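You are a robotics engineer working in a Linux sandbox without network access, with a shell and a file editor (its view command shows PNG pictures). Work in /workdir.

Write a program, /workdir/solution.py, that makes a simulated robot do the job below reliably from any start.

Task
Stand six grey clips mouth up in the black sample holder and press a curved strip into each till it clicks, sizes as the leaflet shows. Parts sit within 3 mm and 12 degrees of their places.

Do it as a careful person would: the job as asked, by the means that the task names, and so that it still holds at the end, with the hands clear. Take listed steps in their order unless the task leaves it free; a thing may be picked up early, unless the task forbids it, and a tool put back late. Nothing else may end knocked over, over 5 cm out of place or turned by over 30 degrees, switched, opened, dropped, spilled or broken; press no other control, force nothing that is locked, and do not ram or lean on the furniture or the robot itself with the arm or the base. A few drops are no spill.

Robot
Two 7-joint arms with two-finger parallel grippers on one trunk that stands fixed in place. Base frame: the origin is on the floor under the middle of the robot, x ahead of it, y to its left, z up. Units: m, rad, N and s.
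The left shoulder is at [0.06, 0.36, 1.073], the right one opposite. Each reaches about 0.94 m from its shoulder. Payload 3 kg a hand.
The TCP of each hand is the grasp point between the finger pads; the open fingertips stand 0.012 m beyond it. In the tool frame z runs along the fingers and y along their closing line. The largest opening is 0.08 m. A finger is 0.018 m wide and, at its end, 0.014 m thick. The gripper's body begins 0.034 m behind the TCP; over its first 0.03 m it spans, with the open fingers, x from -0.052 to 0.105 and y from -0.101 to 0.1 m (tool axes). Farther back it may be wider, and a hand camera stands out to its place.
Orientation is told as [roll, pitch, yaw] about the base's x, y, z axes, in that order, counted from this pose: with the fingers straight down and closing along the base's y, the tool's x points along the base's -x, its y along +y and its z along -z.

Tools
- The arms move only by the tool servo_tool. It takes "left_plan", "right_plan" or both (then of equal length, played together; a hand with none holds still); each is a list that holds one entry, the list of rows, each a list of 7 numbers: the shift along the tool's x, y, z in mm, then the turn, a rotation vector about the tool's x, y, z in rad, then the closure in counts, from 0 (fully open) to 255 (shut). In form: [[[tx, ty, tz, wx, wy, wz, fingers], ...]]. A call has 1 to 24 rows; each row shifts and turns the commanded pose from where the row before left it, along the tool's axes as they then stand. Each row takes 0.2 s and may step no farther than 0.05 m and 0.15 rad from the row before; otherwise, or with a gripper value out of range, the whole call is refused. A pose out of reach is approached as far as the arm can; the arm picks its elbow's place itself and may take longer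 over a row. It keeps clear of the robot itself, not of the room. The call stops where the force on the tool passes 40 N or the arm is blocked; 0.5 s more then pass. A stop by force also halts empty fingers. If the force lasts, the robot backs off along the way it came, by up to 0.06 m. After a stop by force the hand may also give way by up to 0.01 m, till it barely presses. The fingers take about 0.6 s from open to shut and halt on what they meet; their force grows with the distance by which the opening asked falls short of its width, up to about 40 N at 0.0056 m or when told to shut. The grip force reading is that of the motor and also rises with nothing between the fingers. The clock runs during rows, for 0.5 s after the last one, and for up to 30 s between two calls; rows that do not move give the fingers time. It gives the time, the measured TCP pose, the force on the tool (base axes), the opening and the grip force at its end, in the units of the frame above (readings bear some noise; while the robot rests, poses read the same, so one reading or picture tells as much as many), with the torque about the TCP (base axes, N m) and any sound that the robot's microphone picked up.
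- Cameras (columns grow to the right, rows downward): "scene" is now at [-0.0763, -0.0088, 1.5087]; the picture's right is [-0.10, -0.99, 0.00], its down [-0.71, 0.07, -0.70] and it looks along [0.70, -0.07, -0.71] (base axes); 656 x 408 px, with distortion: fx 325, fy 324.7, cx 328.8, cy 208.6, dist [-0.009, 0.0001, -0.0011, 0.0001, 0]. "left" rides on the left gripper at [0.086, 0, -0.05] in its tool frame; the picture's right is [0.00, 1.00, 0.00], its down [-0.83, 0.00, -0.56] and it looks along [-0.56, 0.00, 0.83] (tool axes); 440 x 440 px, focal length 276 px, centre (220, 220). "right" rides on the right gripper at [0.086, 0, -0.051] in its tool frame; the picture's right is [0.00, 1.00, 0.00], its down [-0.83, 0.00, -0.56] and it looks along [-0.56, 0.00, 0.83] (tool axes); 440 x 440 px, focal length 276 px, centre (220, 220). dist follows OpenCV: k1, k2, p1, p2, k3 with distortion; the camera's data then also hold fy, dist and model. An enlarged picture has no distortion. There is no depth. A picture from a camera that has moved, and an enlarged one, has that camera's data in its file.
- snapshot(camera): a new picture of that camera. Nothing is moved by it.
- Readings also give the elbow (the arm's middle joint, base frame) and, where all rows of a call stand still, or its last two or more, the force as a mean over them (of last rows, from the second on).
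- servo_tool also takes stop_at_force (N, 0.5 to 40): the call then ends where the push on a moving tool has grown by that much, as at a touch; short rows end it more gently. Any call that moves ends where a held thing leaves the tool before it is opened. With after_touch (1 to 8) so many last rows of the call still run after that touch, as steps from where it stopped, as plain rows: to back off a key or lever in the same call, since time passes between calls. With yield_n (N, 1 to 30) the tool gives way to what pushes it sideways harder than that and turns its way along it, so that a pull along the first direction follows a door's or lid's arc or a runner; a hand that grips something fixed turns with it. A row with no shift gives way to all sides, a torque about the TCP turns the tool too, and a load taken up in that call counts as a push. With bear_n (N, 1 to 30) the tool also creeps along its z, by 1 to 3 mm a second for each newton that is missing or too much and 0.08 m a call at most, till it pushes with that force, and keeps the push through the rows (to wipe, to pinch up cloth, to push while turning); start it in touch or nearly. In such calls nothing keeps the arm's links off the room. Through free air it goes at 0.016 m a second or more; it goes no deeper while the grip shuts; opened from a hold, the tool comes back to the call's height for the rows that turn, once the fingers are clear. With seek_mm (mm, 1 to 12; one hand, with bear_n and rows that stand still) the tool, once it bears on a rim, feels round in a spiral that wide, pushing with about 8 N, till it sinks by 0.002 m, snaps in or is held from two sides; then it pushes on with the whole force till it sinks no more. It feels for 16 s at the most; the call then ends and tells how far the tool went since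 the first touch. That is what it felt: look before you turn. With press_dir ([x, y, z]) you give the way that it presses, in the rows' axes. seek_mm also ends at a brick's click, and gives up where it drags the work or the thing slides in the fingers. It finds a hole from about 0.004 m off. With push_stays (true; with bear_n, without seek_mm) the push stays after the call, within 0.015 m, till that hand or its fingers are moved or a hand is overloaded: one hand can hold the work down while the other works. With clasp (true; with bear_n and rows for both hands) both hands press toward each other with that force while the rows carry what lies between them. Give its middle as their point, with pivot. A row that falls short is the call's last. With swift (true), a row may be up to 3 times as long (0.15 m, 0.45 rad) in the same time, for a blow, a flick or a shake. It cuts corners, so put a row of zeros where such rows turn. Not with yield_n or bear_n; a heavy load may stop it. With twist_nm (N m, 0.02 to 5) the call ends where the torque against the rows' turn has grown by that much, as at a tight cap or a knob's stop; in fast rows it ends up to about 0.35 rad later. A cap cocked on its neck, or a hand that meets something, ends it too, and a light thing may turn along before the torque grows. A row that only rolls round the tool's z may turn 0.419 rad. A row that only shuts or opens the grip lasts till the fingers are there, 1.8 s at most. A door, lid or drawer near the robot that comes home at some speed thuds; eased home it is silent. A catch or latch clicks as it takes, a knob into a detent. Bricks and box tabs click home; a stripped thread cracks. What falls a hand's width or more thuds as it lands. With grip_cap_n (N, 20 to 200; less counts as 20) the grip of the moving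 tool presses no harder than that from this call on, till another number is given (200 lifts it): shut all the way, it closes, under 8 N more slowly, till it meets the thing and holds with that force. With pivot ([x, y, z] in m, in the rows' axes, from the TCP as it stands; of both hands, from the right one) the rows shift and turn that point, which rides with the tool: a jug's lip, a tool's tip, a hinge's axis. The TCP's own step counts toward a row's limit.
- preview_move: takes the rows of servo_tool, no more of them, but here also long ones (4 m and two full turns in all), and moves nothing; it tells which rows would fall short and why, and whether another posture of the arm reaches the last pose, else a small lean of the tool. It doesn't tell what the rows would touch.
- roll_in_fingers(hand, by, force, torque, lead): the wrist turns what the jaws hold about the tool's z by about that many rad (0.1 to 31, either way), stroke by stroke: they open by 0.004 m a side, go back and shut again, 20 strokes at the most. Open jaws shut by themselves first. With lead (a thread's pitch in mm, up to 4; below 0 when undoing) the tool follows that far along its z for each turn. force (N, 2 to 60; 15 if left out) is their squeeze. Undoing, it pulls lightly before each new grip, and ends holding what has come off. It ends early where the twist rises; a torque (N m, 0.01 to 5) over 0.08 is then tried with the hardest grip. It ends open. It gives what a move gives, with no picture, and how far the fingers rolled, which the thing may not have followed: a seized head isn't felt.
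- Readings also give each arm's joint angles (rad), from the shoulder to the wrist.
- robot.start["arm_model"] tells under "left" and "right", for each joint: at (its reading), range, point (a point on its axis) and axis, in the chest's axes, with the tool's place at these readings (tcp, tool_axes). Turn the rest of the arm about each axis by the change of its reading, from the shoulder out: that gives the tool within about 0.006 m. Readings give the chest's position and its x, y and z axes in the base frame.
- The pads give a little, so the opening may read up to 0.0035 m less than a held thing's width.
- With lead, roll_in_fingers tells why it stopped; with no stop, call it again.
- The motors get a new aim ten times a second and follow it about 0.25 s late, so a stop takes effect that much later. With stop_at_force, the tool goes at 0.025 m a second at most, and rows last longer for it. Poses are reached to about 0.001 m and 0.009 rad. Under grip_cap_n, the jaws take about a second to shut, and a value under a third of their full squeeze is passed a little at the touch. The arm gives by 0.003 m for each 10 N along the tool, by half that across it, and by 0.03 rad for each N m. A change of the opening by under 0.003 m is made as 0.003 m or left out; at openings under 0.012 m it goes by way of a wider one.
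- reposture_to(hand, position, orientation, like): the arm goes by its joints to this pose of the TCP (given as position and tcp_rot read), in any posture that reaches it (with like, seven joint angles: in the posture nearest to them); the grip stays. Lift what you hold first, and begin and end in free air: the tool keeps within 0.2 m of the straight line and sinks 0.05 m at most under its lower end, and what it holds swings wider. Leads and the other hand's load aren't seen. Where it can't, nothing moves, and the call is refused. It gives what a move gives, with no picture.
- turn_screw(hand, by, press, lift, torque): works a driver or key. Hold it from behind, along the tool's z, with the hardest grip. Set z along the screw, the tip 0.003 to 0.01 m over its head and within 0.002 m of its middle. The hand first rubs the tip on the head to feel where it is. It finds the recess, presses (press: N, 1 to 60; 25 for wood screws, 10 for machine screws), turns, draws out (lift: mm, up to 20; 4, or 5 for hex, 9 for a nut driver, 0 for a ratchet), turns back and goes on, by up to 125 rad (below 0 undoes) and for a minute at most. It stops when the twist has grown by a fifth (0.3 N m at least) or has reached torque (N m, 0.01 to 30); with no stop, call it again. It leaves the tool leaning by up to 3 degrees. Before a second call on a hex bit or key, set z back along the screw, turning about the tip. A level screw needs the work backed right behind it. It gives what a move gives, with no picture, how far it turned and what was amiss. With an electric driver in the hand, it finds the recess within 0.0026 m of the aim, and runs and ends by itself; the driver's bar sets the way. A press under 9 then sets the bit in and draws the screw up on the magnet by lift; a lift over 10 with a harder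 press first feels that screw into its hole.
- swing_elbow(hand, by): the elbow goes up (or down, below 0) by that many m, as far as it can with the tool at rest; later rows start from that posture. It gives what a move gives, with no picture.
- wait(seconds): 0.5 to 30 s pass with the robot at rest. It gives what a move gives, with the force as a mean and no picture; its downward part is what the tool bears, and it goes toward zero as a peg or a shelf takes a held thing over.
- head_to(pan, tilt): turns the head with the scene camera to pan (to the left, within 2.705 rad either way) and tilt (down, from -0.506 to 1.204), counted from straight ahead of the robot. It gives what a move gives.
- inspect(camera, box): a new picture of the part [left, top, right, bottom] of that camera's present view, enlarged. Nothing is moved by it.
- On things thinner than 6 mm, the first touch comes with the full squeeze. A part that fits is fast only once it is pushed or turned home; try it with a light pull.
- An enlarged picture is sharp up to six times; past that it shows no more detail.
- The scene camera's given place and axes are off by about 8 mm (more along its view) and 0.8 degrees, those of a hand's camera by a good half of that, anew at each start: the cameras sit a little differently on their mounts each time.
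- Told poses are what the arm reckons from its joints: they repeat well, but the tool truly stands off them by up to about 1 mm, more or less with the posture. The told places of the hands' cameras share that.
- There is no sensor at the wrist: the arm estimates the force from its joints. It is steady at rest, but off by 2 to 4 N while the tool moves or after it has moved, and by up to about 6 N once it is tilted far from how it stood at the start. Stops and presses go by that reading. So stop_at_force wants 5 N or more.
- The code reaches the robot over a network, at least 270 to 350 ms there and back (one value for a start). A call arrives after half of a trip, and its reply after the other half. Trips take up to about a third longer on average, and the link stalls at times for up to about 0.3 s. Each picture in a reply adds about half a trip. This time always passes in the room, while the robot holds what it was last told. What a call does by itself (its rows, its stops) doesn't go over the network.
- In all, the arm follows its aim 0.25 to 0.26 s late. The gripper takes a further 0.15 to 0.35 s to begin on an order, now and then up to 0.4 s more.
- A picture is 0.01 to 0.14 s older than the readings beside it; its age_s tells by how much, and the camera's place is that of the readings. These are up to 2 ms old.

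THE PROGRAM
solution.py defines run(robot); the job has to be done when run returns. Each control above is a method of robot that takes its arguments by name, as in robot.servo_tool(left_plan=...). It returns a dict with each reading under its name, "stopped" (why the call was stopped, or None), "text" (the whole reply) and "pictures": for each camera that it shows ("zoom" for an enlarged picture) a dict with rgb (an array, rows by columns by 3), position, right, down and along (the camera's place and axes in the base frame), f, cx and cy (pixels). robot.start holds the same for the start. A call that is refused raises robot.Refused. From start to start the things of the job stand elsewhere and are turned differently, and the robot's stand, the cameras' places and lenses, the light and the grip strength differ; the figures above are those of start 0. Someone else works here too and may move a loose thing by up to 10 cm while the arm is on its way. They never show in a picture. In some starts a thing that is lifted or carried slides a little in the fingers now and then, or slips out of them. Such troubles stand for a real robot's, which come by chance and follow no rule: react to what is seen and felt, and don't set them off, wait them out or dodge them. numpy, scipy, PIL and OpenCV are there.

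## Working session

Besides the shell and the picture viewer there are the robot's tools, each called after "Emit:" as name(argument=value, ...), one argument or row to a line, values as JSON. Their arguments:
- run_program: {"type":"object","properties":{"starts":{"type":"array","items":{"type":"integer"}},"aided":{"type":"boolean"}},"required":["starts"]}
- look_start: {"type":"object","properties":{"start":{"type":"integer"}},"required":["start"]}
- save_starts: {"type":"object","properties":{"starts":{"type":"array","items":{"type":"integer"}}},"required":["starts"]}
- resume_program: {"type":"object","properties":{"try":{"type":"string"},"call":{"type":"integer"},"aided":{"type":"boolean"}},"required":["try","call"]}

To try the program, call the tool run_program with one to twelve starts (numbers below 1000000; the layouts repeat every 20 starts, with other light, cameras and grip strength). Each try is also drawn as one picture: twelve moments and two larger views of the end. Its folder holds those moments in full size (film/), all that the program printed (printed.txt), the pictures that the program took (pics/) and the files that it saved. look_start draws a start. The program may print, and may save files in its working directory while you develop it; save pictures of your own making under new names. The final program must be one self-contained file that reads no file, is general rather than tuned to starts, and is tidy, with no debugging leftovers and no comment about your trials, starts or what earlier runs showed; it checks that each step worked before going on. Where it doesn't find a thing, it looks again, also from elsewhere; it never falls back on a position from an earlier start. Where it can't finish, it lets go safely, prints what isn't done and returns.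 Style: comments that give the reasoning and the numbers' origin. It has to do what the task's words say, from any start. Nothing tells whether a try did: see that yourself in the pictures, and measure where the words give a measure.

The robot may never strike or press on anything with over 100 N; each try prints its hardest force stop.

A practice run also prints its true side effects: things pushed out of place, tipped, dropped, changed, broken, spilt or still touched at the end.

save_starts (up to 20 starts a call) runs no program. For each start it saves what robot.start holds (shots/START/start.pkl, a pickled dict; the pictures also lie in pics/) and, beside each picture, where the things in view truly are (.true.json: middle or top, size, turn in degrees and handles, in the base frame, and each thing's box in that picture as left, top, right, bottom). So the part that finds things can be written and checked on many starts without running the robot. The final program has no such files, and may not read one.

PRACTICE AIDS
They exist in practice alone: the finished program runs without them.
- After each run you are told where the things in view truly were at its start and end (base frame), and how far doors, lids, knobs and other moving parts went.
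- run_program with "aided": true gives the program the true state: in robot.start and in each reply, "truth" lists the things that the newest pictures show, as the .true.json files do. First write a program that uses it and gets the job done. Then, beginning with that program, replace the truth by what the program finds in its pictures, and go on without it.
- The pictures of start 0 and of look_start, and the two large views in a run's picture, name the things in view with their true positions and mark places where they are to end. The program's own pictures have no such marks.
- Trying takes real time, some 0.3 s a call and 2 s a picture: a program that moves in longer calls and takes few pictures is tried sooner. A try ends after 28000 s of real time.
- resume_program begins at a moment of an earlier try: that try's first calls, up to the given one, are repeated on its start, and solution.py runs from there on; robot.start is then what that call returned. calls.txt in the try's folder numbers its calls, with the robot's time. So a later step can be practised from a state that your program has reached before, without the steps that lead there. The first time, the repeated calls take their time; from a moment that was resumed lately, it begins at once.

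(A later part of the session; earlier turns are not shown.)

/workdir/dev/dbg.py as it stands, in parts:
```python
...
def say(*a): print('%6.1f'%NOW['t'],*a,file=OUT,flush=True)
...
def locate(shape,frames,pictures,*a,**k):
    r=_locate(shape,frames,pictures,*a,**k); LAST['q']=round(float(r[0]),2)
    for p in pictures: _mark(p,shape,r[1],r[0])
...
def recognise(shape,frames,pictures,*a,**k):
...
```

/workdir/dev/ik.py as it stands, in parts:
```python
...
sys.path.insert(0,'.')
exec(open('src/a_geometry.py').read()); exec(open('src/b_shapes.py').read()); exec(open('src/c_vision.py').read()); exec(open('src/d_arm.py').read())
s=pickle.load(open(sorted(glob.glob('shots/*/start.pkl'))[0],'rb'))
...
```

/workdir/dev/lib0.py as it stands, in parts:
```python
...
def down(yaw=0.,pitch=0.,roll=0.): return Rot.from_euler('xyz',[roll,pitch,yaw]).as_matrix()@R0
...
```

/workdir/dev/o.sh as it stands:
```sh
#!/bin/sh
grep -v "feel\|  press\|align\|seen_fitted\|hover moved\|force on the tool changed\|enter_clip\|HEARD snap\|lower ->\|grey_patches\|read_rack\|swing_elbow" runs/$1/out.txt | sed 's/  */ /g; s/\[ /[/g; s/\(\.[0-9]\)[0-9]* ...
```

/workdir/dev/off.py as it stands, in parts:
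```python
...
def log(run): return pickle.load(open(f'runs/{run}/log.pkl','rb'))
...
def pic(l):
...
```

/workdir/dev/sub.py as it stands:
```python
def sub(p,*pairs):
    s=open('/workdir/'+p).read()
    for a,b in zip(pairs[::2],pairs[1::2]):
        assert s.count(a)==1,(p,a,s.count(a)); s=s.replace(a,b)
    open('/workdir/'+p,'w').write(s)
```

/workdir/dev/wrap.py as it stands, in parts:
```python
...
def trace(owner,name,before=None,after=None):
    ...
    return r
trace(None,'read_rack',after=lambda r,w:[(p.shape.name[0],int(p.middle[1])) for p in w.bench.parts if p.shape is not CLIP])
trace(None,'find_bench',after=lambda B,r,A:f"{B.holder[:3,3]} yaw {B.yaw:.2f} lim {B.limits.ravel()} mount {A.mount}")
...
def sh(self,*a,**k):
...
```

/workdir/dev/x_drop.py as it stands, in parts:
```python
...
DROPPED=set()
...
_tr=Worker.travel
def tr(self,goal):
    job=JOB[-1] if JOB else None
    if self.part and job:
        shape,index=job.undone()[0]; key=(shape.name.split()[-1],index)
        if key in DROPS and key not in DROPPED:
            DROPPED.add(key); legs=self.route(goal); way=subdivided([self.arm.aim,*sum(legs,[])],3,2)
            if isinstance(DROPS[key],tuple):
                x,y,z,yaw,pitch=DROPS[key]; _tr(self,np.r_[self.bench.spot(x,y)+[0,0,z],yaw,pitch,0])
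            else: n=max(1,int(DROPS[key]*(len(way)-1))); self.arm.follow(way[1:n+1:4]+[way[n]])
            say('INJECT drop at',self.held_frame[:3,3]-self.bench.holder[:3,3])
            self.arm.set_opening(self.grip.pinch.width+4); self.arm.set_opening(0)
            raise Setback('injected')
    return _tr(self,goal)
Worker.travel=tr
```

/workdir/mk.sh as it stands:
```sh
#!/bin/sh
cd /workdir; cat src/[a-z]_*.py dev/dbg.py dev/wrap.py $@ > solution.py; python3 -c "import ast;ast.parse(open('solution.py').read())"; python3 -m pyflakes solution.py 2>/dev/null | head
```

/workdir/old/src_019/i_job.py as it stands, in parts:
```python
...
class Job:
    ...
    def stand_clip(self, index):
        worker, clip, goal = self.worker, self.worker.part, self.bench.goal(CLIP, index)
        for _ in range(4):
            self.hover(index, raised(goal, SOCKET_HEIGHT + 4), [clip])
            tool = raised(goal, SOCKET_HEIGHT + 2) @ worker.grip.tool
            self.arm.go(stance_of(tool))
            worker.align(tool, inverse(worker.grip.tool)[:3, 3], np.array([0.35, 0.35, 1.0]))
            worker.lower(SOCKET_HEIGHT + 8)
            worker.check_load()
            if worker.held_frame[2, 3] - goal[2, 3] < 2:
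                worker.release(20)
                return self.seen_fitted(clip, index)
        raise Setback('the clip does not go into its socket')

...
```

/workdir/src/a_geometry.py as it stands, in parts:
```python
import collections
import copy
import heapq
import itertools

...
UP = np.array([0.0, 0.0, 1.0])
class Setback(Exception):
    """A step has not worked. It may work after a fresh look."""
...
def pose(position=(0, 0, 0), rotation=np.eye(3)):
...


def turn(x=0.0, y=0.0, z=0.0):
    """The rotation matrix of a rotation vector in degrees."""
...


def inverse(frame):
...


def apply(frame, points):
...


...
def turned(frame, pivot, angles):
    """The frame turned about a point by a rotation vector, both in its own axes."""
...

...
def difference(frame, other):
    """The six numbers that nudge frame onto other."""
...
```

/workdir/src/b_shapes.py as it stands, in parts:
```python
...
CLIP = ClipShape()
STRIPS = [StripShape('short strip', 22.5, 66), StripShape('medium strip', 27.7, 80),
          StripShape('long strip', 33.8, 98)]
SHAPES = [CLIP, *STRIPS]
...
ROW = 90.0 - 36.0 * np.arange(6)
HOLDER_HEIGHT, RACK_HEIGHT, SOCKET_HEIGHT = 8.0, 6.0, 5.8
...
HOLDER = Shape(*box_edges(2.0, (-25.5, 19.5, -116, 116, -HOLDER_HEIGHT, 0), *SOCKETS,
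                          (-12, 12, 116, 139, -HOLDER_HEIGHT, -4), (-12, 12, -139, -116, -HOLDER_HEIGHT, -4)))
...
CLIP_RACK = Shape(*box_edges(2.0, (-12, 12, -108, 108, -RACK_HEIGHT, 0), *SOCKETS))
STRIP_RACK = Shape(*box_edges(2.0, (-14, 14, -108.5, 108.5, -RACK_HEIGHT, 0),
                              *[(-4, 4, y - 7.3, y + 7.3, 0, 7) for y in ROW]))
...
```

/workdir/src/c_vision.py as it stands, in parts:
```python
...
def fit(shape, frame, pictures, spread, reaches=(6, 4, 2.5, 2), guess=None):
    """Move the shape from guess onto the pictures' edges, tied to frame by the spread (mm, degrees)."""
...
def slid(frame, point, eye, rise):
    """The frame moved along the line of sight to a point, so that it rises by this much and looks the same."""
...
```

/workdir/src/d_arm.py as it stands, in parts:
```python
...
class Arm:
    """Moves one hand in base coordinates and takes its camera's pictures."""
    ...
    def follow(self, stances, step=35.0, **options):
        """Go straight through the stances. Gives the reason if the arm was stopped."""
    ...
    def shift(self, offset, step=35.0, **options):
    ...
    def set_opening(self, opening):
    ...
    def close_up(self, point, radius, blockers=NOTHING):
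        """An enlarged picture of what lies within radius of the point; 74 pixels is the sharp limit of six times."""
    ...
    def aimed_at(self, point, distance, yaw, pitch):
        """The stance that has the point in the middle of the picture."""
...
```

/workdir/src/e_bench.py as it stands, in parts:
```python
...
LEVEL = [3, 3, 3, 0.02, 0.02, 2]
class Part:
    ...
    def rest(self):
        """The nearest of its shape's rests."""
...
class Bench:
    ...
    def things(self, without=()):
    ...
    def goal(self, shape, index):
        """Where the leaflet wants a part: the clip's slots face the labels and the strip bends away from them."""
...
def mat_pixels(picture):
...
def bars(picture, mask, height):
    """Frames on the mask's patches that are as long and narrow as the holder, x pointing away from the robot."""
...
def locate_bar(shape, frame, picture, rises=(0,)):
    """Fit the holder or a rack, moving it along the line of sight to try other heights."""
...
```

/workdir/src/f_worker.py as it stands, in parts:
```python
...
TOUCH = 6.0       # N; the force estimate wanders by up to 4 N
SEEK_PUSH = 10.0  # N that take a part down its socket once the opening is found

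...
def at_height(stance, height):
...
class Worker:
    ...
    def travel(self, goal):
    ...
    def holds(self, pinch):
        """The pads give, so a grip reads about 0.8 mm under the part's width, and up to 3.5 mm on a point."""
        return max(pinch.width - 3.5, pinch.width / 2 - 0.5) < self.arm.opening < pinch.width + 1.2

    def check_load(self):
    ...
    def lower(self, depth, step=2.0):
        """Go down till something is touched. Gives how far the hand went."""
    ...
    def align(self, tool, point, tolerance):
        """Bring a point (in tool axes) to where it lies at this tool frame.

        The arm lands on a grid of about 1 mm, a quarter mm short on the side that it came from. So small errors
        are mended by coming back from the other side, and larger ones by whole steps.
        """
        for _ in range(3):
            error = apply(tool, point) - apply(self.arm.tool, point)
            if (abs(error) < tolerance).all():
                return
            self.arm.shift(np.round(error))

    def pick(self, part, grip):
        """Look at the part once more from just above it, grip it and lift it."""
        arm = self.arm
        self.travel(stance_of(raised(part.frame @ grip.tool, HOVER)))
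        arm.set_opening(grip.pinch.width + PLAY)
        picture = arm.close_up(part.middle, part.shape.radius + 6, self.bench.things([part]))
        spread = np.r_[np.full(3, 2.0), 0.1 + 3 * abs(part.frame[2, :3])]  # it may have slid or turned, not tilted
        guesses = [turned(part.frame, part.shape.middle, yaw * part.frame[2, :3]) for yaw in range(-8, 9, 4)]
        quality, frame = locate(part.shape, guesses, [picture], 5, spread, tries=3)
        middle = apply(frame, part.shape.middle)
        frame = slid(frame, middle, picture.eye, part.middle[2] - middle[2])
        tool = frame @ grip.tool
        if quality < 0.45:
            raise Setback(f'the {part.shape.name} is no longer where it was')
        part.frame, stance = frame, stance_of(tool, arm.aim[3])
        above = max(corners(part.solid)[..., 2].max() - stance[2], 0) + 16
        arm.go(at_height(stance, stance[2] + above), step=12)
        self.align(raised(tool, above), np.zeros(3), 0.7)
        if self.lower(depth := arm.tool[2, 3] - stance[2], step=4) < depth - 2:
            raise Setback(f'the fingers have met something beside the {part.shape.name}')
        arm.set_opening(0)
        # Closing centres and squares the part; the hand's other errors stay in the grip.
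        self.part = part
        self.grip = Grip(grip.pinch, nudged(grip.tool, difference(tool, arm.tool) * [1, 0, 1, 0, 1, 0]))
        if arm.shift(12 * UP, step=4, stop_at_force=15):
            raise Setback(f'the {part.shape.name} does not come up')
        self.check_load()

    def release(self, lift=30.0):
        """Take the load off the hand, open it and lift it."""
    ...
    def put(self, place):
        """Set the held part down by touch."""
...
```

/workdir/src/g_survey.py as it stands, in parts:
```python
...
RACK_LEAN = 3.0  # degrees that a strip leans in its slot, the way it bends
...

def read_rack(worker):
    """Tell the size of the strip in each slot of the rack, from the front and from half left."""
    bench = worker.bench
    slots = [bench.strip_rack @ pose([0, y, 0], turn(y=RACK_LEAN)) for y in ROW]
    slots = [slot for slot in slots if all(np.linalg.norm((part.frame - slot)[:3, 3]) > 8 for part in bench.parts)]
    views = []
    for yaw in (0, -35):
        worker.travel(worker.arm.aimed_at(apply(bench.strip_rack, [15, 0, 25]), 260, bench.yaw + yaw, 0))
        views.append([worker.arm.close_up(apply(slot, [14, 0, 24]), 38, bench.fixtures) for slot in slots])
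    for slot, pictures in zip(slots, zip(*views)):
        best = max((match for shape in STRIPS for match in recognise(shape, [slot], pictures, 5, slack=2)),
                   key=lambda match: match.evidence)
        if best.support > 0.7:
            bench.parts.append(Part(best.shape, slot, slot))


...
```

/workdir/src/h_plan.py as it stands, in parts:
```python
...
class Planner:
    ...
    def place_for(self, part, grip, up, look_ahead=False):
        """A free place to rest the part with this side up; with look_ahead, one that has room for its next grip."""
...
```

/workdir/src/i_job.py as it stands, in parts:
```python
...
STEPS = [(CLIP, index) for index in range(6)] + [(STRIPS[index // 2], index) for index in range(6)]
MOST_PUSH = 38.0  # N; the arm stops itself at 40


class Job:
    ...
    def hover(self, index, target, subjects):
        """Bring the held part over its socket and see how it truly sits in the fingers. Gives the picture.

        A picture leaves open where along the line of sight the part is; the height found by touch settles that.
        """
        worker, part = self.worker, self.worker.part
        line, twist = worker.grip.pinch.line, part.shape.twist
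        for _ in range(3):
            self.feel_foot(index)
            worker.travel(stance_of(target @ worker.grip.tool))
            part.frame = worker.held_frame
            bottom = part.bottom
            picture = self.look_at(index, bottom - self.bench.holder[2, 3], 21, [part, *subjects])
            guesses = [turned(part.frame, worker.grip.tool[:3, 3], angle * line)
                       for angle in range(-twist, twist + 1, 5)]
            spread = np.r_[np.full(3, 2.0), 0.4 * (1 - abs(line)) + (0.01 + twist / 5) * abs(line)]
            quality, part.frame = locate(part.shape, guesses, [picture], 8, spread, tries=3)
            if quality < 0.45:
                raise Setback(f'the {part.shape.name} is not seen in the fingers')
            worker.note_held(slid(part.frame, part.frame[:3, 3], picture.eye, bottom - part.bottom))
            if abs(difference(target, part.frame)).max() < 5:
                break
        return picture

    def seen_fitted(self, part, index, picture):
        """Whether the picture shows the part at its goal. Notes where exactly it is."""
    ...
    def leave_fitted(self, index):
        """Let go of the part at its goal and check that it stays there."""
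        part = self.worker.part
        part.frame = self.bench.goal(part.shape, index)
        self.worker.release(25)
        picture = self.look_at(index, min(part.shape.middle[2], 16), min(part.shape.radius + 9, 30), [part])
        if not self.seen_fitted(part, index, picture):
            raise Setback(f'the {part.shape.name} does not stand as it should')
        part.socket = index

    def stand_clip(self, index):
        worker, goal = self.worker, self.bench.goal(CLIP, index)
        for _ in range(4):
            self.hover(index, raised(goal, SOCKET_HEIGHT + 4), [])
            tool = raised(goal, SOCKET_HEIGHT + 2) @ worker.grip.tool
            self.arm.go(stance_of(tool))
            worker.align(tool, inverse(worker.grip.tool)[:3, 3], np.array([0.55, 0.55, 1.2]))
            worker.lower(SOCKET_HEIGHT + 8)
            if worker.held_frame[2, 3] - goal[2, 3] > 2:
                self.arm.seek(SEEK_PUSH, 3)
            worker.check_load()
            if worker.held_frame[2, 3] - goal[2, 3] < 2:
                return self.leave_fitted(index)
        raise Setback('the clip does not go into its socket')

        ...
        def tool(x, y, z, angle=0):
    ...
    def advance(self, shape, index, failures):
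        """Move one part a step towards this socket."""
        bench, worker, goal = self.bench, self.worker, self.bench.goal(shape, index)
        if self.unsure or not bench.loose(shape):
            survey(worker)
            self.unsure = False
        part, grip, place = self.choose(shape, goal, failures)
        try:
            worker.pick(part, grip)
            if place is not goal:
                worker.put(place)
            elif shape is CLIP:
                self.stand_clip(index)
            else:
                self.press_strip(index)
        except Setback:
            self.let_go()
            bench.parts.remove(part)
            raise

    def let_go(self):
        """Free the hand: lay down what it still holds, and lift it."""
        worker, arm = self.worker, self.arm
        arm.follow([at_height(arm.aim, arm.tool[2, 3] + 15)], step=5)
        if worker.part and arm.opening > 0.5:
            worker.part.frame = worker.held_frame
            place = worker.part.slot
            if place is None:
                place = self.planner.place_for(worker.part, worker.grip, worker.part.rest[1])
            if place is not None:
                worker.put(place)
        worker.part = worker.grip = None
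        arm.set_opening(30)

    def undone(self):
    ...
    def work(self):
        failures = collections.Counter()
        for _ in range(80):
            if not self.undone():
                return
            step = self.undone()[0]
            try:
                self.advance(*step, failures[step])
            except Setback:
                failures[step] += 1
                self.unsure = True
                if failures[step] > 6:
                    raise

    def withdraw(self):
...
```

```bash
cd /workdir; cat > /tmp/t.py <<'EOF'
exec(open('dev/off.py').read())
rng=np.random.default_rng(0); S={s.name:s for s in SHAPES}; R=[]
for run in sorted(glob.glob('runs/030*'))+sorted(glob.glob('runs/029*')):
  for l in log(run[5:]):
    if l['name']=='hover' and l['fits']:
        p=pic(l); n,f,cam,bl=l['fits'][0]; p.frame,p.blockers=cam,bl; sh=S[n]
        line=np.abs(f[:3,:3].T@l['tool'][:3,1]).round(); tw=sh.twist; piv=apply(inverse(f),l['tool'][:3,3])
        spread = np.r_[np.full(3, 2.0), 0.4 * (1 - abs(line)) + (0.01+tw/5) * abs(line)]
        f0=pose([rng.uniform(-3,3),rng.uniform(-1,1),0])@turned(f,piv,rng.uniform(-.5,.5)*tw*line); row=[sh is CLIP]
        for xs,rad,tries in (((0,),8,3),((-6,-3,0,3,6),4,6)):
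            t0=time.time()
            q,g=locate(sh,[pose([x,0,0])@turned(f0,piv,a*line) for x in xs for a in range(-tw,tw+1,5)],[p],rad,spread,tries)
            g=slid(g,g[:3,3],p.eye,f[2,3]-g[2,3]); d=difference(f,g); row+=[q,abs(d[:3]).max(),abs(d[3:]).max(),time.time()-t0]
        R.append(row)
R=np.array(R)
for c in (1,0):
    r=R[R[:,0]==c]; print(len(r)); print(np.percentile(r[:,1:],(0,50,90,100),axis=0))
EOF
python3 /tmp/t.py
```

```text
65
[[0.79 0.   0.   0.09 0.79 0.   0.   0.17]
 [0.91 0.   0.01 0.13 0.91 0.   0.01 0.23]
 [0.94 0.01 0.03 0.15 0.94 0.01 0.04 0.25]
 [0.96 0.21 0.89 0.15 0.96 0.06 0.21 0.27]]
65
[[0.74 0.   0.   0.02 0.79 0.   0.   0.04]
 [0.94 0.   0.1  0.03 0.96 0.   0.08 0.06]
 [1.   0.06 0.28 0.03 1.   0.01 0.24 0.07]
 [1.   1.9  0.82 0.04 1.   1.9  0.81 0.07]]
```

```bash
cd /workdir/dev; cat > /tmp/e.py <<'EOF'
from sub import sub
sub('src/a_geometry.py',"import collections\nimport copy\n","import collections\nimport contextlib\nimport copy\n")
sub('src/f_worker.py',
'''        """Bring a point (in tool axes) to where it lies at this tool frame.

        The arm lands on a grid of about 1 mm, a quarter mm short on the side that it came from. So small errors
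        are mended by coming back from the other side, and larger ones by whole steps.
        """
''','''        """Bring a point (in tool axes) to where it lies at this tool frame. The arm lands on a grid of 1 mm."""
''',
"""        if arm.shift(12 * UP, step=4, stop_at_force=15):
            raise""","""        if arm.shift(12 * UP, step=4, stop_at_force=15):
            self.release()
            raise""")
sub('src/g_survey.py',
'''def read_rack(worker):
    """Tell the size of the strip in each slot of the rack, from the front and from half left."""
    bench = worker.bench
    slots = [bench.strip_rack @ pose([0, y, 0], turn(y=RACK_LEAN)) for y in ROW]
    slots = [slot for slot in slots if all(np.linalg.norm((part.frame - slot)[:3, 3]) > 8 for part in bench.parts)]
    views = []
    for yaw in (0, -35):
        worker.travel(worker.arm.aimed_at(apply(bench.strip_rack, [15, 0, 25]), 260, bench.yaw + yaw, 0))
        views.append([worker.arm.close_up(apply(slot, [14, 0, 24]), 38, bench.fixtures) for slot in slots])
    for slot, pictures in zip(slots, zip(*views)):
        best = max((match for shape in STRIPS for match in recognise(shape, [slot], pictures, 5, slack=2)),
                   key=lambda match: match.evidence)
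        if best.support > 0.7:
''','''def read_row(worker, row, feet, slack, yaws=(0, -35)):
    """The best match of a strip at each of these frames along the rack or the holder, seen from two sides."""
    bench, views = worker.bench, []
    blockers = bench.things([part for part in bench.parts if part.shape is not CLIP])
    for yaw in yaws:
        worker.travel(worker.arm.aimed_at(apply(row, [15, 0, 25]), 260, bench.yaw + yaw, 0))
        views.append([worker.arm.close_up(apply(foot, [14, 0, 24]), 38, blockers) for foot in feet])
    return [max((match for shape in STRIPS for match in recognise(shape, [foot], pictures, 5, slack)),
                key=lambda match: match.evidence) for foot, pictures in zip(feet, zip(*views))]


def read_rack(worker):
    """Tell the size of the strip in each slot of the rack that isn't known."""
    bench = worker.bench
    slots = [bench.strip_rack @ pose([0, y, 0], turn(y=RACK_LEAN)) for y in ROW]
    slots = [slot for slot in slots if all(np.linalg.norm((part.frame - slot)[:3, 3]) > 8 for part in bench.parts)]
    for slot, best in zip(slots, read_row(worker, bench.strip_rack, slots, slack=2)):
        if best.support > 0.7:
''')
sub('src/i_job.py',
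"""            guesses = [turned(part.frame, worker.grip.tool[:3, 3], angle * line)
                       for angle in range(-twist, twist + 1, 5)]
""","""            guesses = [pose(x * self.bench.holder[:3, 0]) @ turned(part.frame, worker.grip.tool[:3, 3], angle * line)
                       for x in range(-6, 7, 3) for angle in range(-twist, twist + 1, 5)]
""","guesses, [picture], 8, spread, tries=3)","guesses, [picture], 4, spread, tries=6)",
'''        """Let go of the part at its goal and check that it stays there."""
        part = self.worker.part
        part.frame = self.bench.goal(part.shape, index)
''','''        """Let go of the part at its goal. Tells whether it is seen to stay there."""
        part = self.worker.part
        part.frame = self.bench.goal(part.shape, index)
''',
"""        if not self.seen_fitted(part, index, picture):
            raise Setback(f'the {part.shape.name} does not stand as it should')
        part.socket = index
""",'''        return self.seen_fitted(part, index, picture)

    def review(self):
        """Check that the fitted strips stand in their places. Those not seen from any side are lost with their clips."""
        bench = self.bench
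        doubtful = [part for part in bench.parts if part.shape is not CLIP and part.socket is not None]
        for yaws in ((0, -35), (15, 45)):
            if doubtful:
                matches = read_row(self.worker, bench.holder, [part.frame for part in doubtful], 4, yaws)
                doubtful = [part for part, match in zip(doubtful, matches)
                            if match.shape is not part.shape or match.support < 0.55]
        bench.parts = [part for part in bench.parts if part.socket not in [strip.socket for strip in doubtful]]
''',
"""        worker, goal = self.worker, self.bench.goal(CLIP, index)
        for _ in range(4):""","""        worker, clip, goal = self.worker, self.worker.part, self.bench.goal(CLIP, index)
        for _ in range(4):""",
"""                return self.leave_fitted(index)
        raise Setback('the clip does not go""","""                if not self.leave_fitted(index):
                    raise Setback('the clip does not stand as it should')
                clip.socket = index
                return
        raise Setback('the clip does not go""",
"""                return self.leave_fitted(index)
            worker.check_load()""","""                strip.socket = index  # it has clicked, so pulling at it again would lift the clip out
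                if not self.leave_fitted(index) or not self.undone():
                    self.review()
                return
            worker.check_load()""",
"""        except Setback:
            self.let_go()
            bench.parts.remove(part)
            raise
""","""        except (Setback, self.robot.Refused):
            self.let_go()
            if part.socket is None:
                bench.parts.remove(part)
            raise
""",
'''        """Free the hand: lay down what it still holds, and lift it."""
        worker, arm = self.worker, self.arm
        arm.follow([at_height(arm.aim, arm.tool[2, 3] + 15)], step=5)
        if worker.part and arm.opening > 0.5:
            worker.part.frame = worker.held_frame
            place = worker.part.slot
            if place is None:
                place = self.planner.place_for(worker.part, worker.grip, worker.part.rest[1])
            if place is not None:
                worker.put(place)
        worker.part = worker.grip = None
        arm.set_opening(30)
''','''        """Free the hand. What it still holds goes back to its slot or to a free place; failing that, straight down."""
        worker, arm, part = self.worker, self.arm, self.worker.part
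        arm.follow([at_height(arm.aim, arm.tool[2, 3] + 15)], step=5)
        if part and arm.opening > SHUT:
            part.frame = worker.held_frame
            with contextlib.suppress(Setback, self.robot.Refused):
                place = self.planner.place_for(part, worker.grip, part.rest[1]) if part.slot is None else part.slot
                if place is not None:
                    worker.put(place)
        if worker.part and arm.opening > SHUT:
            worker.lower(arm.tool[2, 3] - self.bench.height)
            worker.release()
        worker.part = worker.grip = None
        arm.set_opening(30)
''',
"""        failures = collections.Counter()
        for _ in range(80):
            if not self.undone():
                return
            step = self.undone()[0]
            try:
                self.advance(*step, failures[step])
            except Setback:
                failures[step] += 1
                self.unsure = True
                if failures[step] > 6:
                    raise
""","""        moves, failures = collections.Counter(), collections.Counter()
        while self.undone() and moves[step := self.undone()[0]] < MOST_MOVES:
            moves[step] += 1
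            try:
                self.advance(*step, failures[step])
            except (Setback, self.robot.Refused):
                failures[step] += 1
                self.unsure = True
                if failures[step] > MOST_FAILURES:
                    raise
""",
"""MOST_PUSH = 38.0  # N; the arm stops itself at 40
""","""MOST_PUSH = 38.0                    # N; the arm stops itself at 40
MOST_MOVES, MOST_FAILURES = 20, 7  # for one step; a part that has fallen badly takes four moves
""")
sub('src/f_worker.py',
"""SEEK_PUSH = 10.0""","""SHUT = 0.15       # an opening up to this means empty fingers
SEEK_PUSH = 10.0""",
"max(pinch.width - 3.5, pinch.width / 2 - 0.5)","max(pinch.width - 3.5, SHUT)")
sub('dev/wrap.py',"trace(None,'read_rack'","trace(None,'read_row',after=lambda r,*a,**k:[(m.shape.name[0],round(float(m.support),2)) for m in r])\ntrace(None,'read_rack'")
sub('dev/x_drop.py',"""    if self.part and job:
        shape,index=job.undone()[0]; key=(shape.name.split()[-1],index)
        if key in DROPS and key not in DROPPED:
""","""    if self.part and job:
        import sys
        shape,index=job.undone()[0]; key=(shape.name.split()[-1],index); who=sys._getframe(1).f_code.co_name
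        if DROPS.get(key)=='hover' and key not in DROPPED:
            if who=='hover': DROPS[key]=random.uniform(0.5,1)
            else: return _tr(self,goal)
        if DROPS.get(key)=='keep' and key not in DROPPED:
            if who=='hover': DROPPED.add(key); raise Setback('injected, still held')
            else: return _tr(self,goal)
        if key in DROPS and key not in DROPPED:
""")
EOF
PYTHONPATH=. python3 /tmp/e.py; cd ..; grep -h "opening\|w=0\.[0-9] " runs/03[1-3]*/out.txt | cut -c1-100 | head -5; grep -h "right_width\|width" runs/030_start0/printed.txt | head -3; cat > /tmp/d.py <<'EOF'

DROPS={('clip',0):0.9,('clip',1):'hover',('clip',2):0.5,('clip',3):'hover',('clip',4):'keep',('clip',5):0.7,('strip',0):'keep',('strip',1):'hover',('strip',2):0.8,('strip',4):'keep',('strip',5):'hover'}
MAX_SETBACKS,MAX_TIME=22,3500
_so=Arm.set_opening
def so(self,o):
    _so(self,o)
    if o==0 and self.opening<2: say('shut reads',self.opening)
Arm.set_opening=so
EOF
./mk.sh dev/x_drop.py /tmp/d.py
```

```text
 721.0 pick -> q=0.71 [ 643.9  -380.69  743.05] w=0.7 dev [ 0.48  0.   -0.11  0.    0.15  0.  ] j [-
 875.7 pick -> q=0.69 [ 643.91 -381.99  743.05] w=0.7 dev [ 0.    0.   -0.52  0.   -0.18  0.  ] j [-
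 955.9 pick -> q=0.57 [ 642.97 -381.41  743.05] w=0.7 dev [ 0.01  0.   -0.5   0.    0.13  0.  ] j [-
 982.8 pick -> q=0.59 [ 643.77 -380.68  743.05] w=0.7 dev [ 0.07  0.   -0.52  0.    0.06  0.  ] j [-
1006.1 pick -> q=0.72 [ 643.41 -381.27  743.05] w=0.7 dev [-0.54  0.    0.18  0.    0.05  0.  ] j [-
```

Emit:
run_program(
  starts=[10,11],
)

```text
start 10: the program ran to its end; ended at 69 s after 55 calls; force stops 0; side effects: none; picture: runs/034_start10/film.png
truly, at the start (base frame, m): upright grey clip middle [0.567, 0.012, 0.747], turned 9.0 degrees; upright grey clip middle [0.476, 0.055, 0.747], turned -165.0 degrees; upright grey clip middle [0.671, 0.037, 0.747], turned 142.0 degrees; upright grey clip middle [0.581, 0.067, 0.747], turned -158.0 degrees; upright grey clip middle [0.641, -0.18, 0.747], turned -16.0 degrees; upright grey clip middle [0.658, -0.037, 0.747], turned 61.0 degrees; short sample strip middle [0.712, -0.154, 0.762], turned -90.0 degrees; short sample strip middle [0.712, -0.046, 0.762], turned -90.0 degrees; medium sample strip middle [0.717, -0.19, 0.765], turned -90.0 degrees; medium sample strip middle [0.717, -0.082, 0.765], turned -90.0 degrees; long sample strip middle [0.725, -0.01, 0.768], turned -90.0 degrees; long sample strip middle [0.725, -0.118, 0.768], turned -90.0 degrees; white sample box lid flap middle [0.495, 0.159, 0.741], turned to 0.0 degrees (shut 90.0, open 0.0); white sample box lid middle [0.495, 0.255, 0.741], turned to 0.0 degrees (shut 90.0, open 0.0); white sample box left lid wing middle [0.61, 0.252, 0.741], turned to 0.0 degrees (shut 90.0, open 0.0); yellow packet middle [0.7, 0.252, 0.75], turned -85.0 degrees
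truly, at the end (base frame, m): upright grey clip middle [0.567, 0.012, 0.747], turned 9.0 degrees; upright grey clip middle [0.476, 0.055, 0.747], turned -165.0 degrees; upright grey clip middle [0.671, 0.037, 0.747], turned 142.0 degrees; upright grey clip middle [0.581, 0.067, 0.747], turned -158.0 degrees; upright grey clip middle [0.641, -0.18, 0.747], turned -16.0 degrees; upright grey clip middle [0.658, -0.037, 0.747], turned 61.0 degrees; short sample strip middle [0.712, -0.154, 0.762], turned -90.0 degrees; short sample strip middle [0.712, -0.046, 0.762], turned -90.0 degrees; medium sample strip middle [0.717, -0.19, 0.765], turned -90.0 degrees; medium sample strip middle [0.717, -0.082, 0.765], turned -90.0 degrees; long sample strip middle [0.725, -0.01, 0.768], turned -90.0 degrees; long sample strip middle [0.725, -0.118, 0.768], turned -90.0 degrees; leaflet middle [0.844, -0.13, 0.873], turned -90.0 degrees; white sample box right side middle [0.369, 0.462, 0.741], turned to 0.0 degrees (shut 90.0, open 0.0); white sample box right back ear middle [0.37, 0.356, 0.741], turned to 0.0 degrees (shut 90.0, open 0.0); white sample box middle [0.495, 0.462, 0.741], turned -180.0 degrees
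truly, parts that move: white sample box lid flap turns from 90 (shut) to 0 (open) degrees: 0 at the start, 0 to 0 on the way, 0 at the end; white sample box lid turns from 90 (shut) to 0 (open) degrees: 0 at the start, 0 to 0 on the way, 0 at the end; white sample box left lid wing turns from 90 (shut) to 0 (open) degrees: 0 at the start, 0 to 0 on the way, 0 at the end; white sample box right side turns from 90 (shut) to 0 (open) degrees: 0 at the start, 0 to 0 on the way, 0 at the end; white sample box right back ear turns from 90 (shut) to 0 (open) degrees: 0 at the start, 0 to 0 on the way, 0 at the end; white sample box back wall turns from 90 (shut) to 0 (open) degrees: -0 at the start, -0 to -0 on the way, -0 at the end
Stopped: the two racks are not found
Not done: the clip at place 1 from the left.
Not done: the clip at place 2 from the left.
Not done: the clip at place 3 from the left.
Not done: the clip at place 4 from the left.
Not done: the clip at place 5 from the left.
Not done: the clip at place 6 from the left.
Not done: the short strip at place 1 from the left.
Not done: the short strip at place 2 from the left.
Not done: the medium strip at place 3 from the left.
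Not done: the medium strip at place 4 from the left.
Not done: the long strip at place 5 from the left.
Not done: the long strip at place 6 from the left.

start 11: the program ran to its end; ended at 679 s after 457 calls; force stops 0; side effects: none; picture: runs/034_start11/film.png
truly, at the start (base frame, m): upright grey clip middle [0.66, 0.04, 0.747], turned -18.0 degrees; upright grey clip middle [0.564, 0.047, 0.747], turned -14.0 degrees; upright grey clip middle [0.639, -0.283, 0.747], turned 161.0 degrees; upright grey clip middle [0.494, -0.161, 0.747], turned 174.0 degrees; upright grey clip middle [0.49, 0.029, 0.747], turned -64.0 degrees; upright grey clip middle [0.486, -0.018, 0.747], turned -61.0 degrees; short sample strip middle [0.712, -0.154, 0.762], turned -90.0 degrees; short sample strip middle [0.712, -0.046, 0.762], turned -90.0 degrees; medium sample strip middle [0.717, -0.19, 0.765], turned -90.0 degrees; medium sample strip middle [0.717, -0.082, 0.765], turned -90.0 degrees; long sample strip middle [0.725, -0.01, 0.768], turned -90.0 degrees; long sample strip middle [0.725, -0.118, 0.768], turned -90.0 degrees; white sample box lid flap middle [0.495, 0.16, 0.741], turned to 0.0 degrees (shut 90.0, open 0.0); white sample box lid middle [0.495, 0.256, 0.741], turned to 0.0 degrees (shut 90.0, open 0.0); white sample box left lid wing middle [0.61, 0.253, 0.741], turned to 0.0 degrees (shut 90.0, open 0.0); white sample box right lid wing middle [0.379, 0.252, 0.741], turned to 0.0 degrees (shut 90.0, open 0.0)
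truly, at the end (base frame, m): upright grey clip middle [0.61, -0.01, 0.755], turned -90.0 degrees; upright grey clip middle [0.598, -0.031, 0.75], turned -48.0 degrees; upright grey clip middle [0.61, -0.118, 0.755], turned 90.0 degrees; upright grey clip middle [0.61, -0.154, 0.755], turned -90.0 degrees; upright grey clip middle [0.61, -0.082, 0.755], turned -90.0 degrees; upright grey clip middle [0.61, -0.045, 0.755], turned -90.0 degrees; short sample strip middle [0.712, -0.154, 0.762], turned -90.0 degrees; short sample strip middle [0.712, -0.046, 0.762], turned -90.0 degrees; medium sample strip middle [0.717, -0.19, 0.765], turned -90.0 degrees; medium sample strip middle [0.717, -0.082, 0.765], turned -90.0 degrees; long sample strip middle [0.725, -0.01, 0.768], turned -90.0 degrees; long sample strip middle [0.725, -0.118, 0.768], turned -90.0 degrees; leaflet middle [0.844, -0.13, 0.873], turned -90.0 degrees; white sample box right side middle [0.369, 0.462, 0.741], turned to 0.0 degrees (shut 90.0, open 0.0); white sample box right back ear middle [0.369, 0.357, 0.741], turned to 0.0 degrees (shut 90.0, open 0.0); white sample box middle [0.495, 0.462, 0.741], turned -180.0 degrees
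truly, parts that move: white sample box lid flap turns from 90 (shut) to 0 (open) degrees: 0 at the start, 0 to 0 on the way, 0 at the end; white sample box lid turns from 90 (shut) to 0 (open) degrees: 0 at the start, 0 to 0 on the way, 0 at the end; white sample box left lid wing turns from 90 (shut) to 0 (open) degrees: 0 at the start, 0 to 0 on the way, 0 at the end; white sample box right lid wing turns from 90 (shut) to 0 (open) degrees: 0 at the start, 0 to 0 on the way, 0 at the end; white sample box right side turns from 90 (shut) to 0 (open) degrees: 0 at the start, 0 to 0 on the way, 0 at the end; white sample box right back ear turns from 90 (shut) to 0 (open) degrees: 0 at the start, 0 to 0 on the way, 0 at the end; white sample box back wall turns from 90 (shut) to 0 (open) degrees: -0 at the start, -0 to -0 on the way, -0 at the end
Stopped: no clip is found that the hand can take
Not done: the clip at place 6 from the left.
Not done: the short strip at place 1 from the left.
Not done: the short strip at place 2 from the left.
Not done: the medium strip at place 3 from the left.
Not done: the medium strip at place 4 from the left.
Not done: the long strip at place 5 from the left.
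Not done: the long strip at place 6 from the left.
```

```bash
cd /workdir; dev/o.sh 034_start10 | head; python3 dev/show.py runs/034_start10 3 read_bench -n; python3 - <<'EOF'
import cv2,numpy as np
m=cv2.imread('/workdir/pics/m.png'); cv2.imwrite('/workdir/pics/m.png',np.clip(m[:440]/1.25,0,255).astype(np.uint8))
EOF
```

```text
 12.0 SETBACK the two racks are not found q 0.8
 25.1 SETBACK the two racks are not found q 0.7
 38.6 SETBACK the two racks are not found q 0.8
 52.6 SETBACK the two racks are not found q 0.8
 66.4 SETBACK the two racks are not found q 0.8
 69.1 SETBACK the two racks are not found q 0.8
 69.1 END
5
```

View /workdir/pics/m.png

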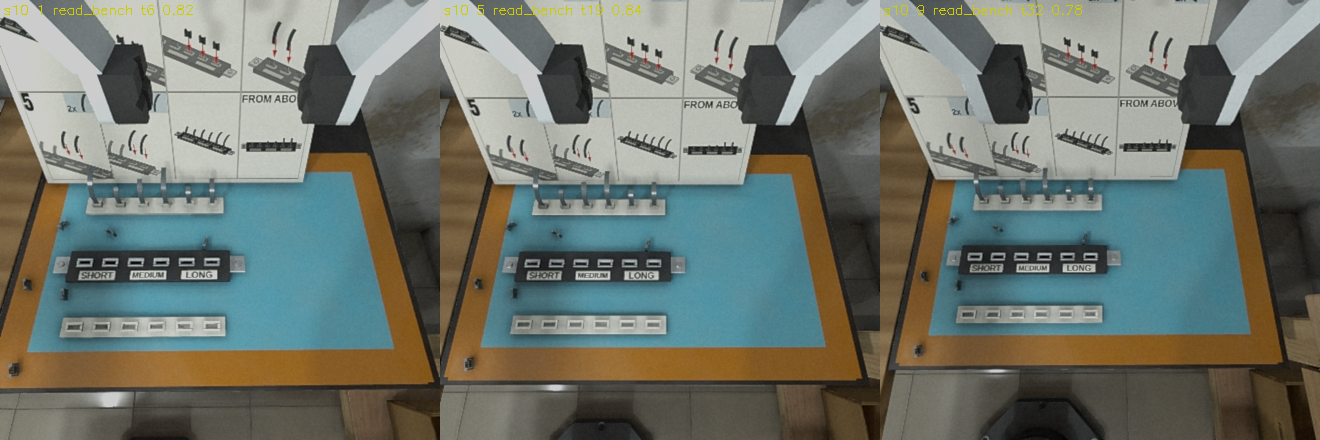

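```bash
cd /workdir; cat > /tmp/t.py <<'EOF'
exec(open('dev/off.py').read())
ims=[];seen=set()
for run in sorted(glob.glob('runs/0[1-3]*'))[::-1]:
    s=run.split('start')[1]
    if s in seen: continue
    try: l=next(l for l in log(run[5:]) if l['name']=='read_bench')
    except Exception: continue
    seen.add(s); p=pic(l); mat=mat_pixels(p)
    on_mat = cv2.fillConvexPoly(np.zeros(p.rgb.shape[:2], np.uint8), cv2.convexHull(mat), 1) > 0
    med=np.median(p.rgb[mat[:, 1], mat[:, 0]], axis=0); rel = p.rgb / med
    m=on_mat&(rel[...,0]>1.45); print(s,med,len(list(bars(p,m,746))),np.percentile(rel[...,0][on_mat],(90,95,98)),np.percentile(rel[...,1][on_mat],(2,5)))
    im=l['rgb'][...,::-1].copy(); im[m]=(0,0,255); ims.append(im[::-1,::-1][150:390,:300])
    pickle.dump(l,open(f'/tmp/bench_{s}.pkl','wb'))
while len(ims)%6: ims.append(ims[0]*0)
cv2.imwrite('pics/m.png',np.vstack([np.hstack(ims[i:i+6]) for i in range(0,len(ims),6)]))
EOF
python3 /tmp/t.py
```

```text
11 [ 90. 151. 166.] 2 [1.68 2.   2.17] [0.34 0.48]
10 [ 84. 142. 156.] 3 [1.71 2.04 2.24] [0.32 0.39]
9 [ 98. 162. 174.] 2 [1.82 2.12 2.32] [0.35 0.41]
8 [ 85. 132. 145.] 2 [1.69 2.14 2.34] [0.31 0.39]
7 [ 96. 155. 175.] 2 [1.9  2.17 2.34] [0.35 0.46]
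5 [ 82. 131. 143.] 2 [1.65 2.02 2.18] [0.34 0.48]
3 [ 76. 132. 152.] 2 [1.8  2.09 2.22] [0.35 0.46]
0 [ 93. 150. 163.] 2 [1.83 2.1  2.27] [0.36 0.48]
19 [ 86. 141. 150.] 2 [1.7  2.12 2.33] [0.28 0.35]
18 [ 88. 142. 153.] 2 [1.67 2.11 2.3 ] [0.32 0.4 ]
15 [ 80. 129. 133.] 2 [1.88 2.19 2.4 ] [0.3  0.36]
14 [ 82. 136. 143.] 2 [1.71 2.07 2.29] [0.3  0.36]
6 [ 81. 140. 154.] 2 [1.98 2.23 2.43] [0.35 0.42]
4 [ 83. 130. 138.] 2 [1.72 2.07 2.24] [0.31 0.37]
2 [ 82. 133. 145.] 2 [1.82 2.15 2.3 ] [0.34 0.42]
1 [ 79. 131. 140.] 2 [1.73 2.08 2.28] [0.31 0.38]
21 [ 81. 132. 138.] 2 [1.68 2.02 2.17] [0.34 0.46]
20 [ 86. 136. 147.] 2 [1.84 2.1  2.26] [0.35 0.47]
```

View /workdir/pics/m.png

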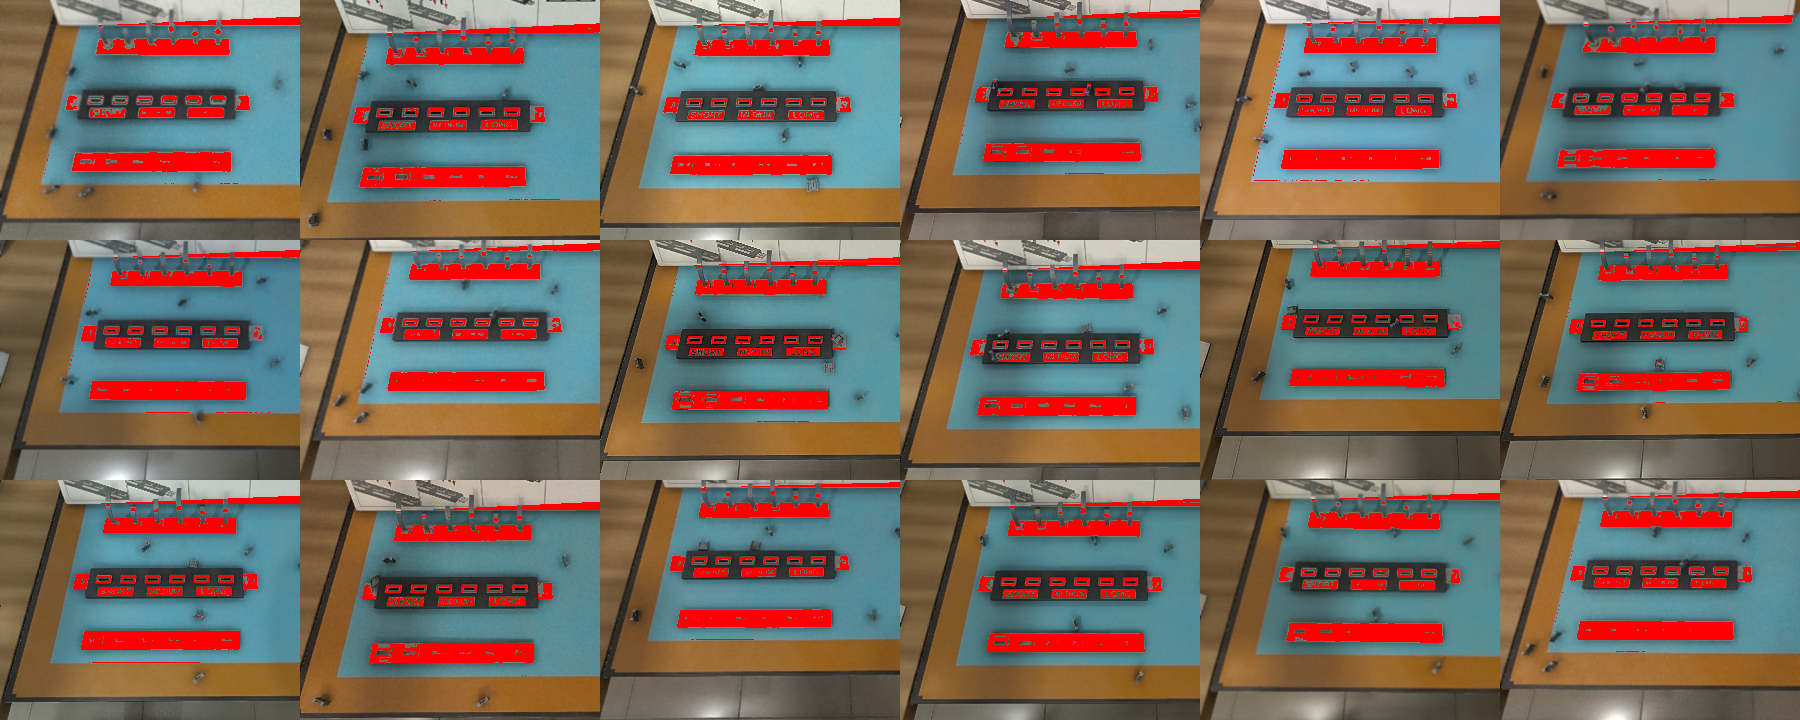

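```bash
cd /workdir; cat > /tmp/t.py <<'EOF'
exec(open('dev/off.py').read())
for f in sorted(glob.glob('/tmp/bench_*.pkl')):
    l=pickle.load(open(f,'rb')); p=pic(l); holder=l['fits'][-1][1] if len(l['fits'])==1 else None
    H=[x for x in l['fits']]; p.frame=H[-1][2]
    h=fit(HOLDER,locate_bar(HOLDER,H[0][1],p,range(-16,17,8))[1],[p],LEVEL); out=[]
    t0=time.time()
    for shape,side in ((CLIP_RACK,-1),(STRIP_RACK,1)):
        guesses=[h@pose([side*x,0,RACK_HEIGHT-HOLDER_HEIGHT],turn(z=yaw)) for x in range(55,160,20) for yaw in range(-3,4)]
        q,r=locate(shape,guesses,[p],15,[3,3,0.01,*LEVEL[3:]],tries=6,shrink=1)
        rv=max(locate(shape,[g for g in guesses if abs((g-r)[0,3])>30],[p],15,[3,3,0.01,*LEVEL[3:]],tries=3,shrink=1)[0],0)
        out+=[q,rv,*difference(h,r)[[0,1,5]]]
    print(f[11:-4],np.array(out),'%.1f'%(time.time()-t0))
EOF
python3 /tmp/t.py
```

```text
0 [  0.93   0.53 -85.35  -0.07  -0.05   0.66   0.57  95.2    0.07   0.11] 0.7
1 [  0.91   0.63 -85.74  -0.2    0.01   0.74   0.55  94.8   -0.55  -0.07] 0.7
10 [  0.97   0.53 -85.15  -0.4    0.1    0.75   0.61  94.63   0.04   0.02] 0.8
11 [  0.89   0.58 -86.25  -0.99   0.17   0.66   0.5   94.18  -0.5    0.04] 0.7
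14 [  0.95   0.52 -85.06  -0.07   0.03   0.77   0.58  94.9   -0.04  -0.2 ] 0.7
15 [  0.97   0.48 -85.02  -0.24  -0.05   0.77   0.56  94.77   0.21   0.18] 0.8
18 [  0.97   0.62 -85.45  -0.17  -0.15   0.76   0.6   95.11   0.08  -0.07] 0.7
19 [  0.99   0.66 -85.28  -0.39  -0.06   0.71   0.59  95.18   0.25  -0.11] 0.8
2 [  0.92   0.49 -85.24  -0.17  -0.15   0.71   0.54  95.15  -0.14  -0.07] 0.7Traceback (most recent call last):
  File "/tmp/t.py", line 3, in <module>
    l=pickle.load(open(f,'rb')); p=pic(l); holder=l['fits'][-1][1] if len(l['fits'])==1 else None
                                                                          ~^^^^^^^^
KeyError: 'fits'
```

```bash
cd /workdir; rm /tmp/bench_20.pkl /tmp/bench_21.pkl; sed -i 's/range(55,160,20)/range(55,(132 if side<0 else 114),15)/; s/abs((g-r)\[0,3\])>30/abs((g-r)[0,3])>22/' /tmp/t.py; python3 /tmp/t.py
```

```text
0 [  0.93   0.6  -85.35  -0.09  -0.04   0.67   0.42  95.26   0.07   0.1 ] 0.8
1 [  0.91   0.53 -85.75  -0.17   0.01   0.74   0.38  94.81  -0.54  -0.08] 0.8
10 [  0.97   0.53 -85.15  -0.42   0.1    0.75   0.64  94.56   0.     0.04] 0.8
11 [  0.89   0.58 -86.25  -1.04   0.17   0.66   0.42  94.27  -0.68   0.07] 0.8
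14 [  0.95   0.65 -85.05  -0.05   0.03   0.77   0.65  94.92  -0.05  -0.16] 0.8
15 [  0.97   0.59 -85.04  -0.22  -0.04   0.77   0.7   94.8    0.22   0.17] 0.8
18 [  0.97   0.68 -85.45  -0.17  -0.15   0.75   0.63  95.09   0.1   -0.09] 0.8
19 [  0.99   0.65 -85.28  -0.39  -0.06   0.71   0.46  95.2    0.22  -0.09] 0.8
2 [  0.92   0.58 -85.23  -0.17  -0.15   0.71   0.57  95.15  -0.16  -0.07] 0.8
3 [  0.87   0.57 -85.49   0.02   0.15   0.71   0.38  94.79  -0.13  -0.12] 0.8
4 [  0.93   0.58 -85.33  -0.54   0.18   0.76   0.51  95.16   0.2    0.13] 0.5
5 [  0.94   0.59 -85.68  -0.81  -0.04   0.72   0.35  94.8    0.31  -0.19] 0.4
6 [  0.96   0.61 -85.06  -0.31  -0.02   0.73   0.58  94.78  -0.38  -0.  ] 0.4
7 [  0.94   0.61 -85.48  -0.13  -0.01   0.74   0.48  94.73  -0.3   -0.06] 0.5
8 [  0.97   0.62 -85.47  -0.65  -0.16   0.79   0.63  95.26  -0.07   0.18] 0.4
9 [  0.96   0.46 -85.35  -0.43  -0.02   0.76   0.45  95.25   0.06  -0.04] 0.5
```

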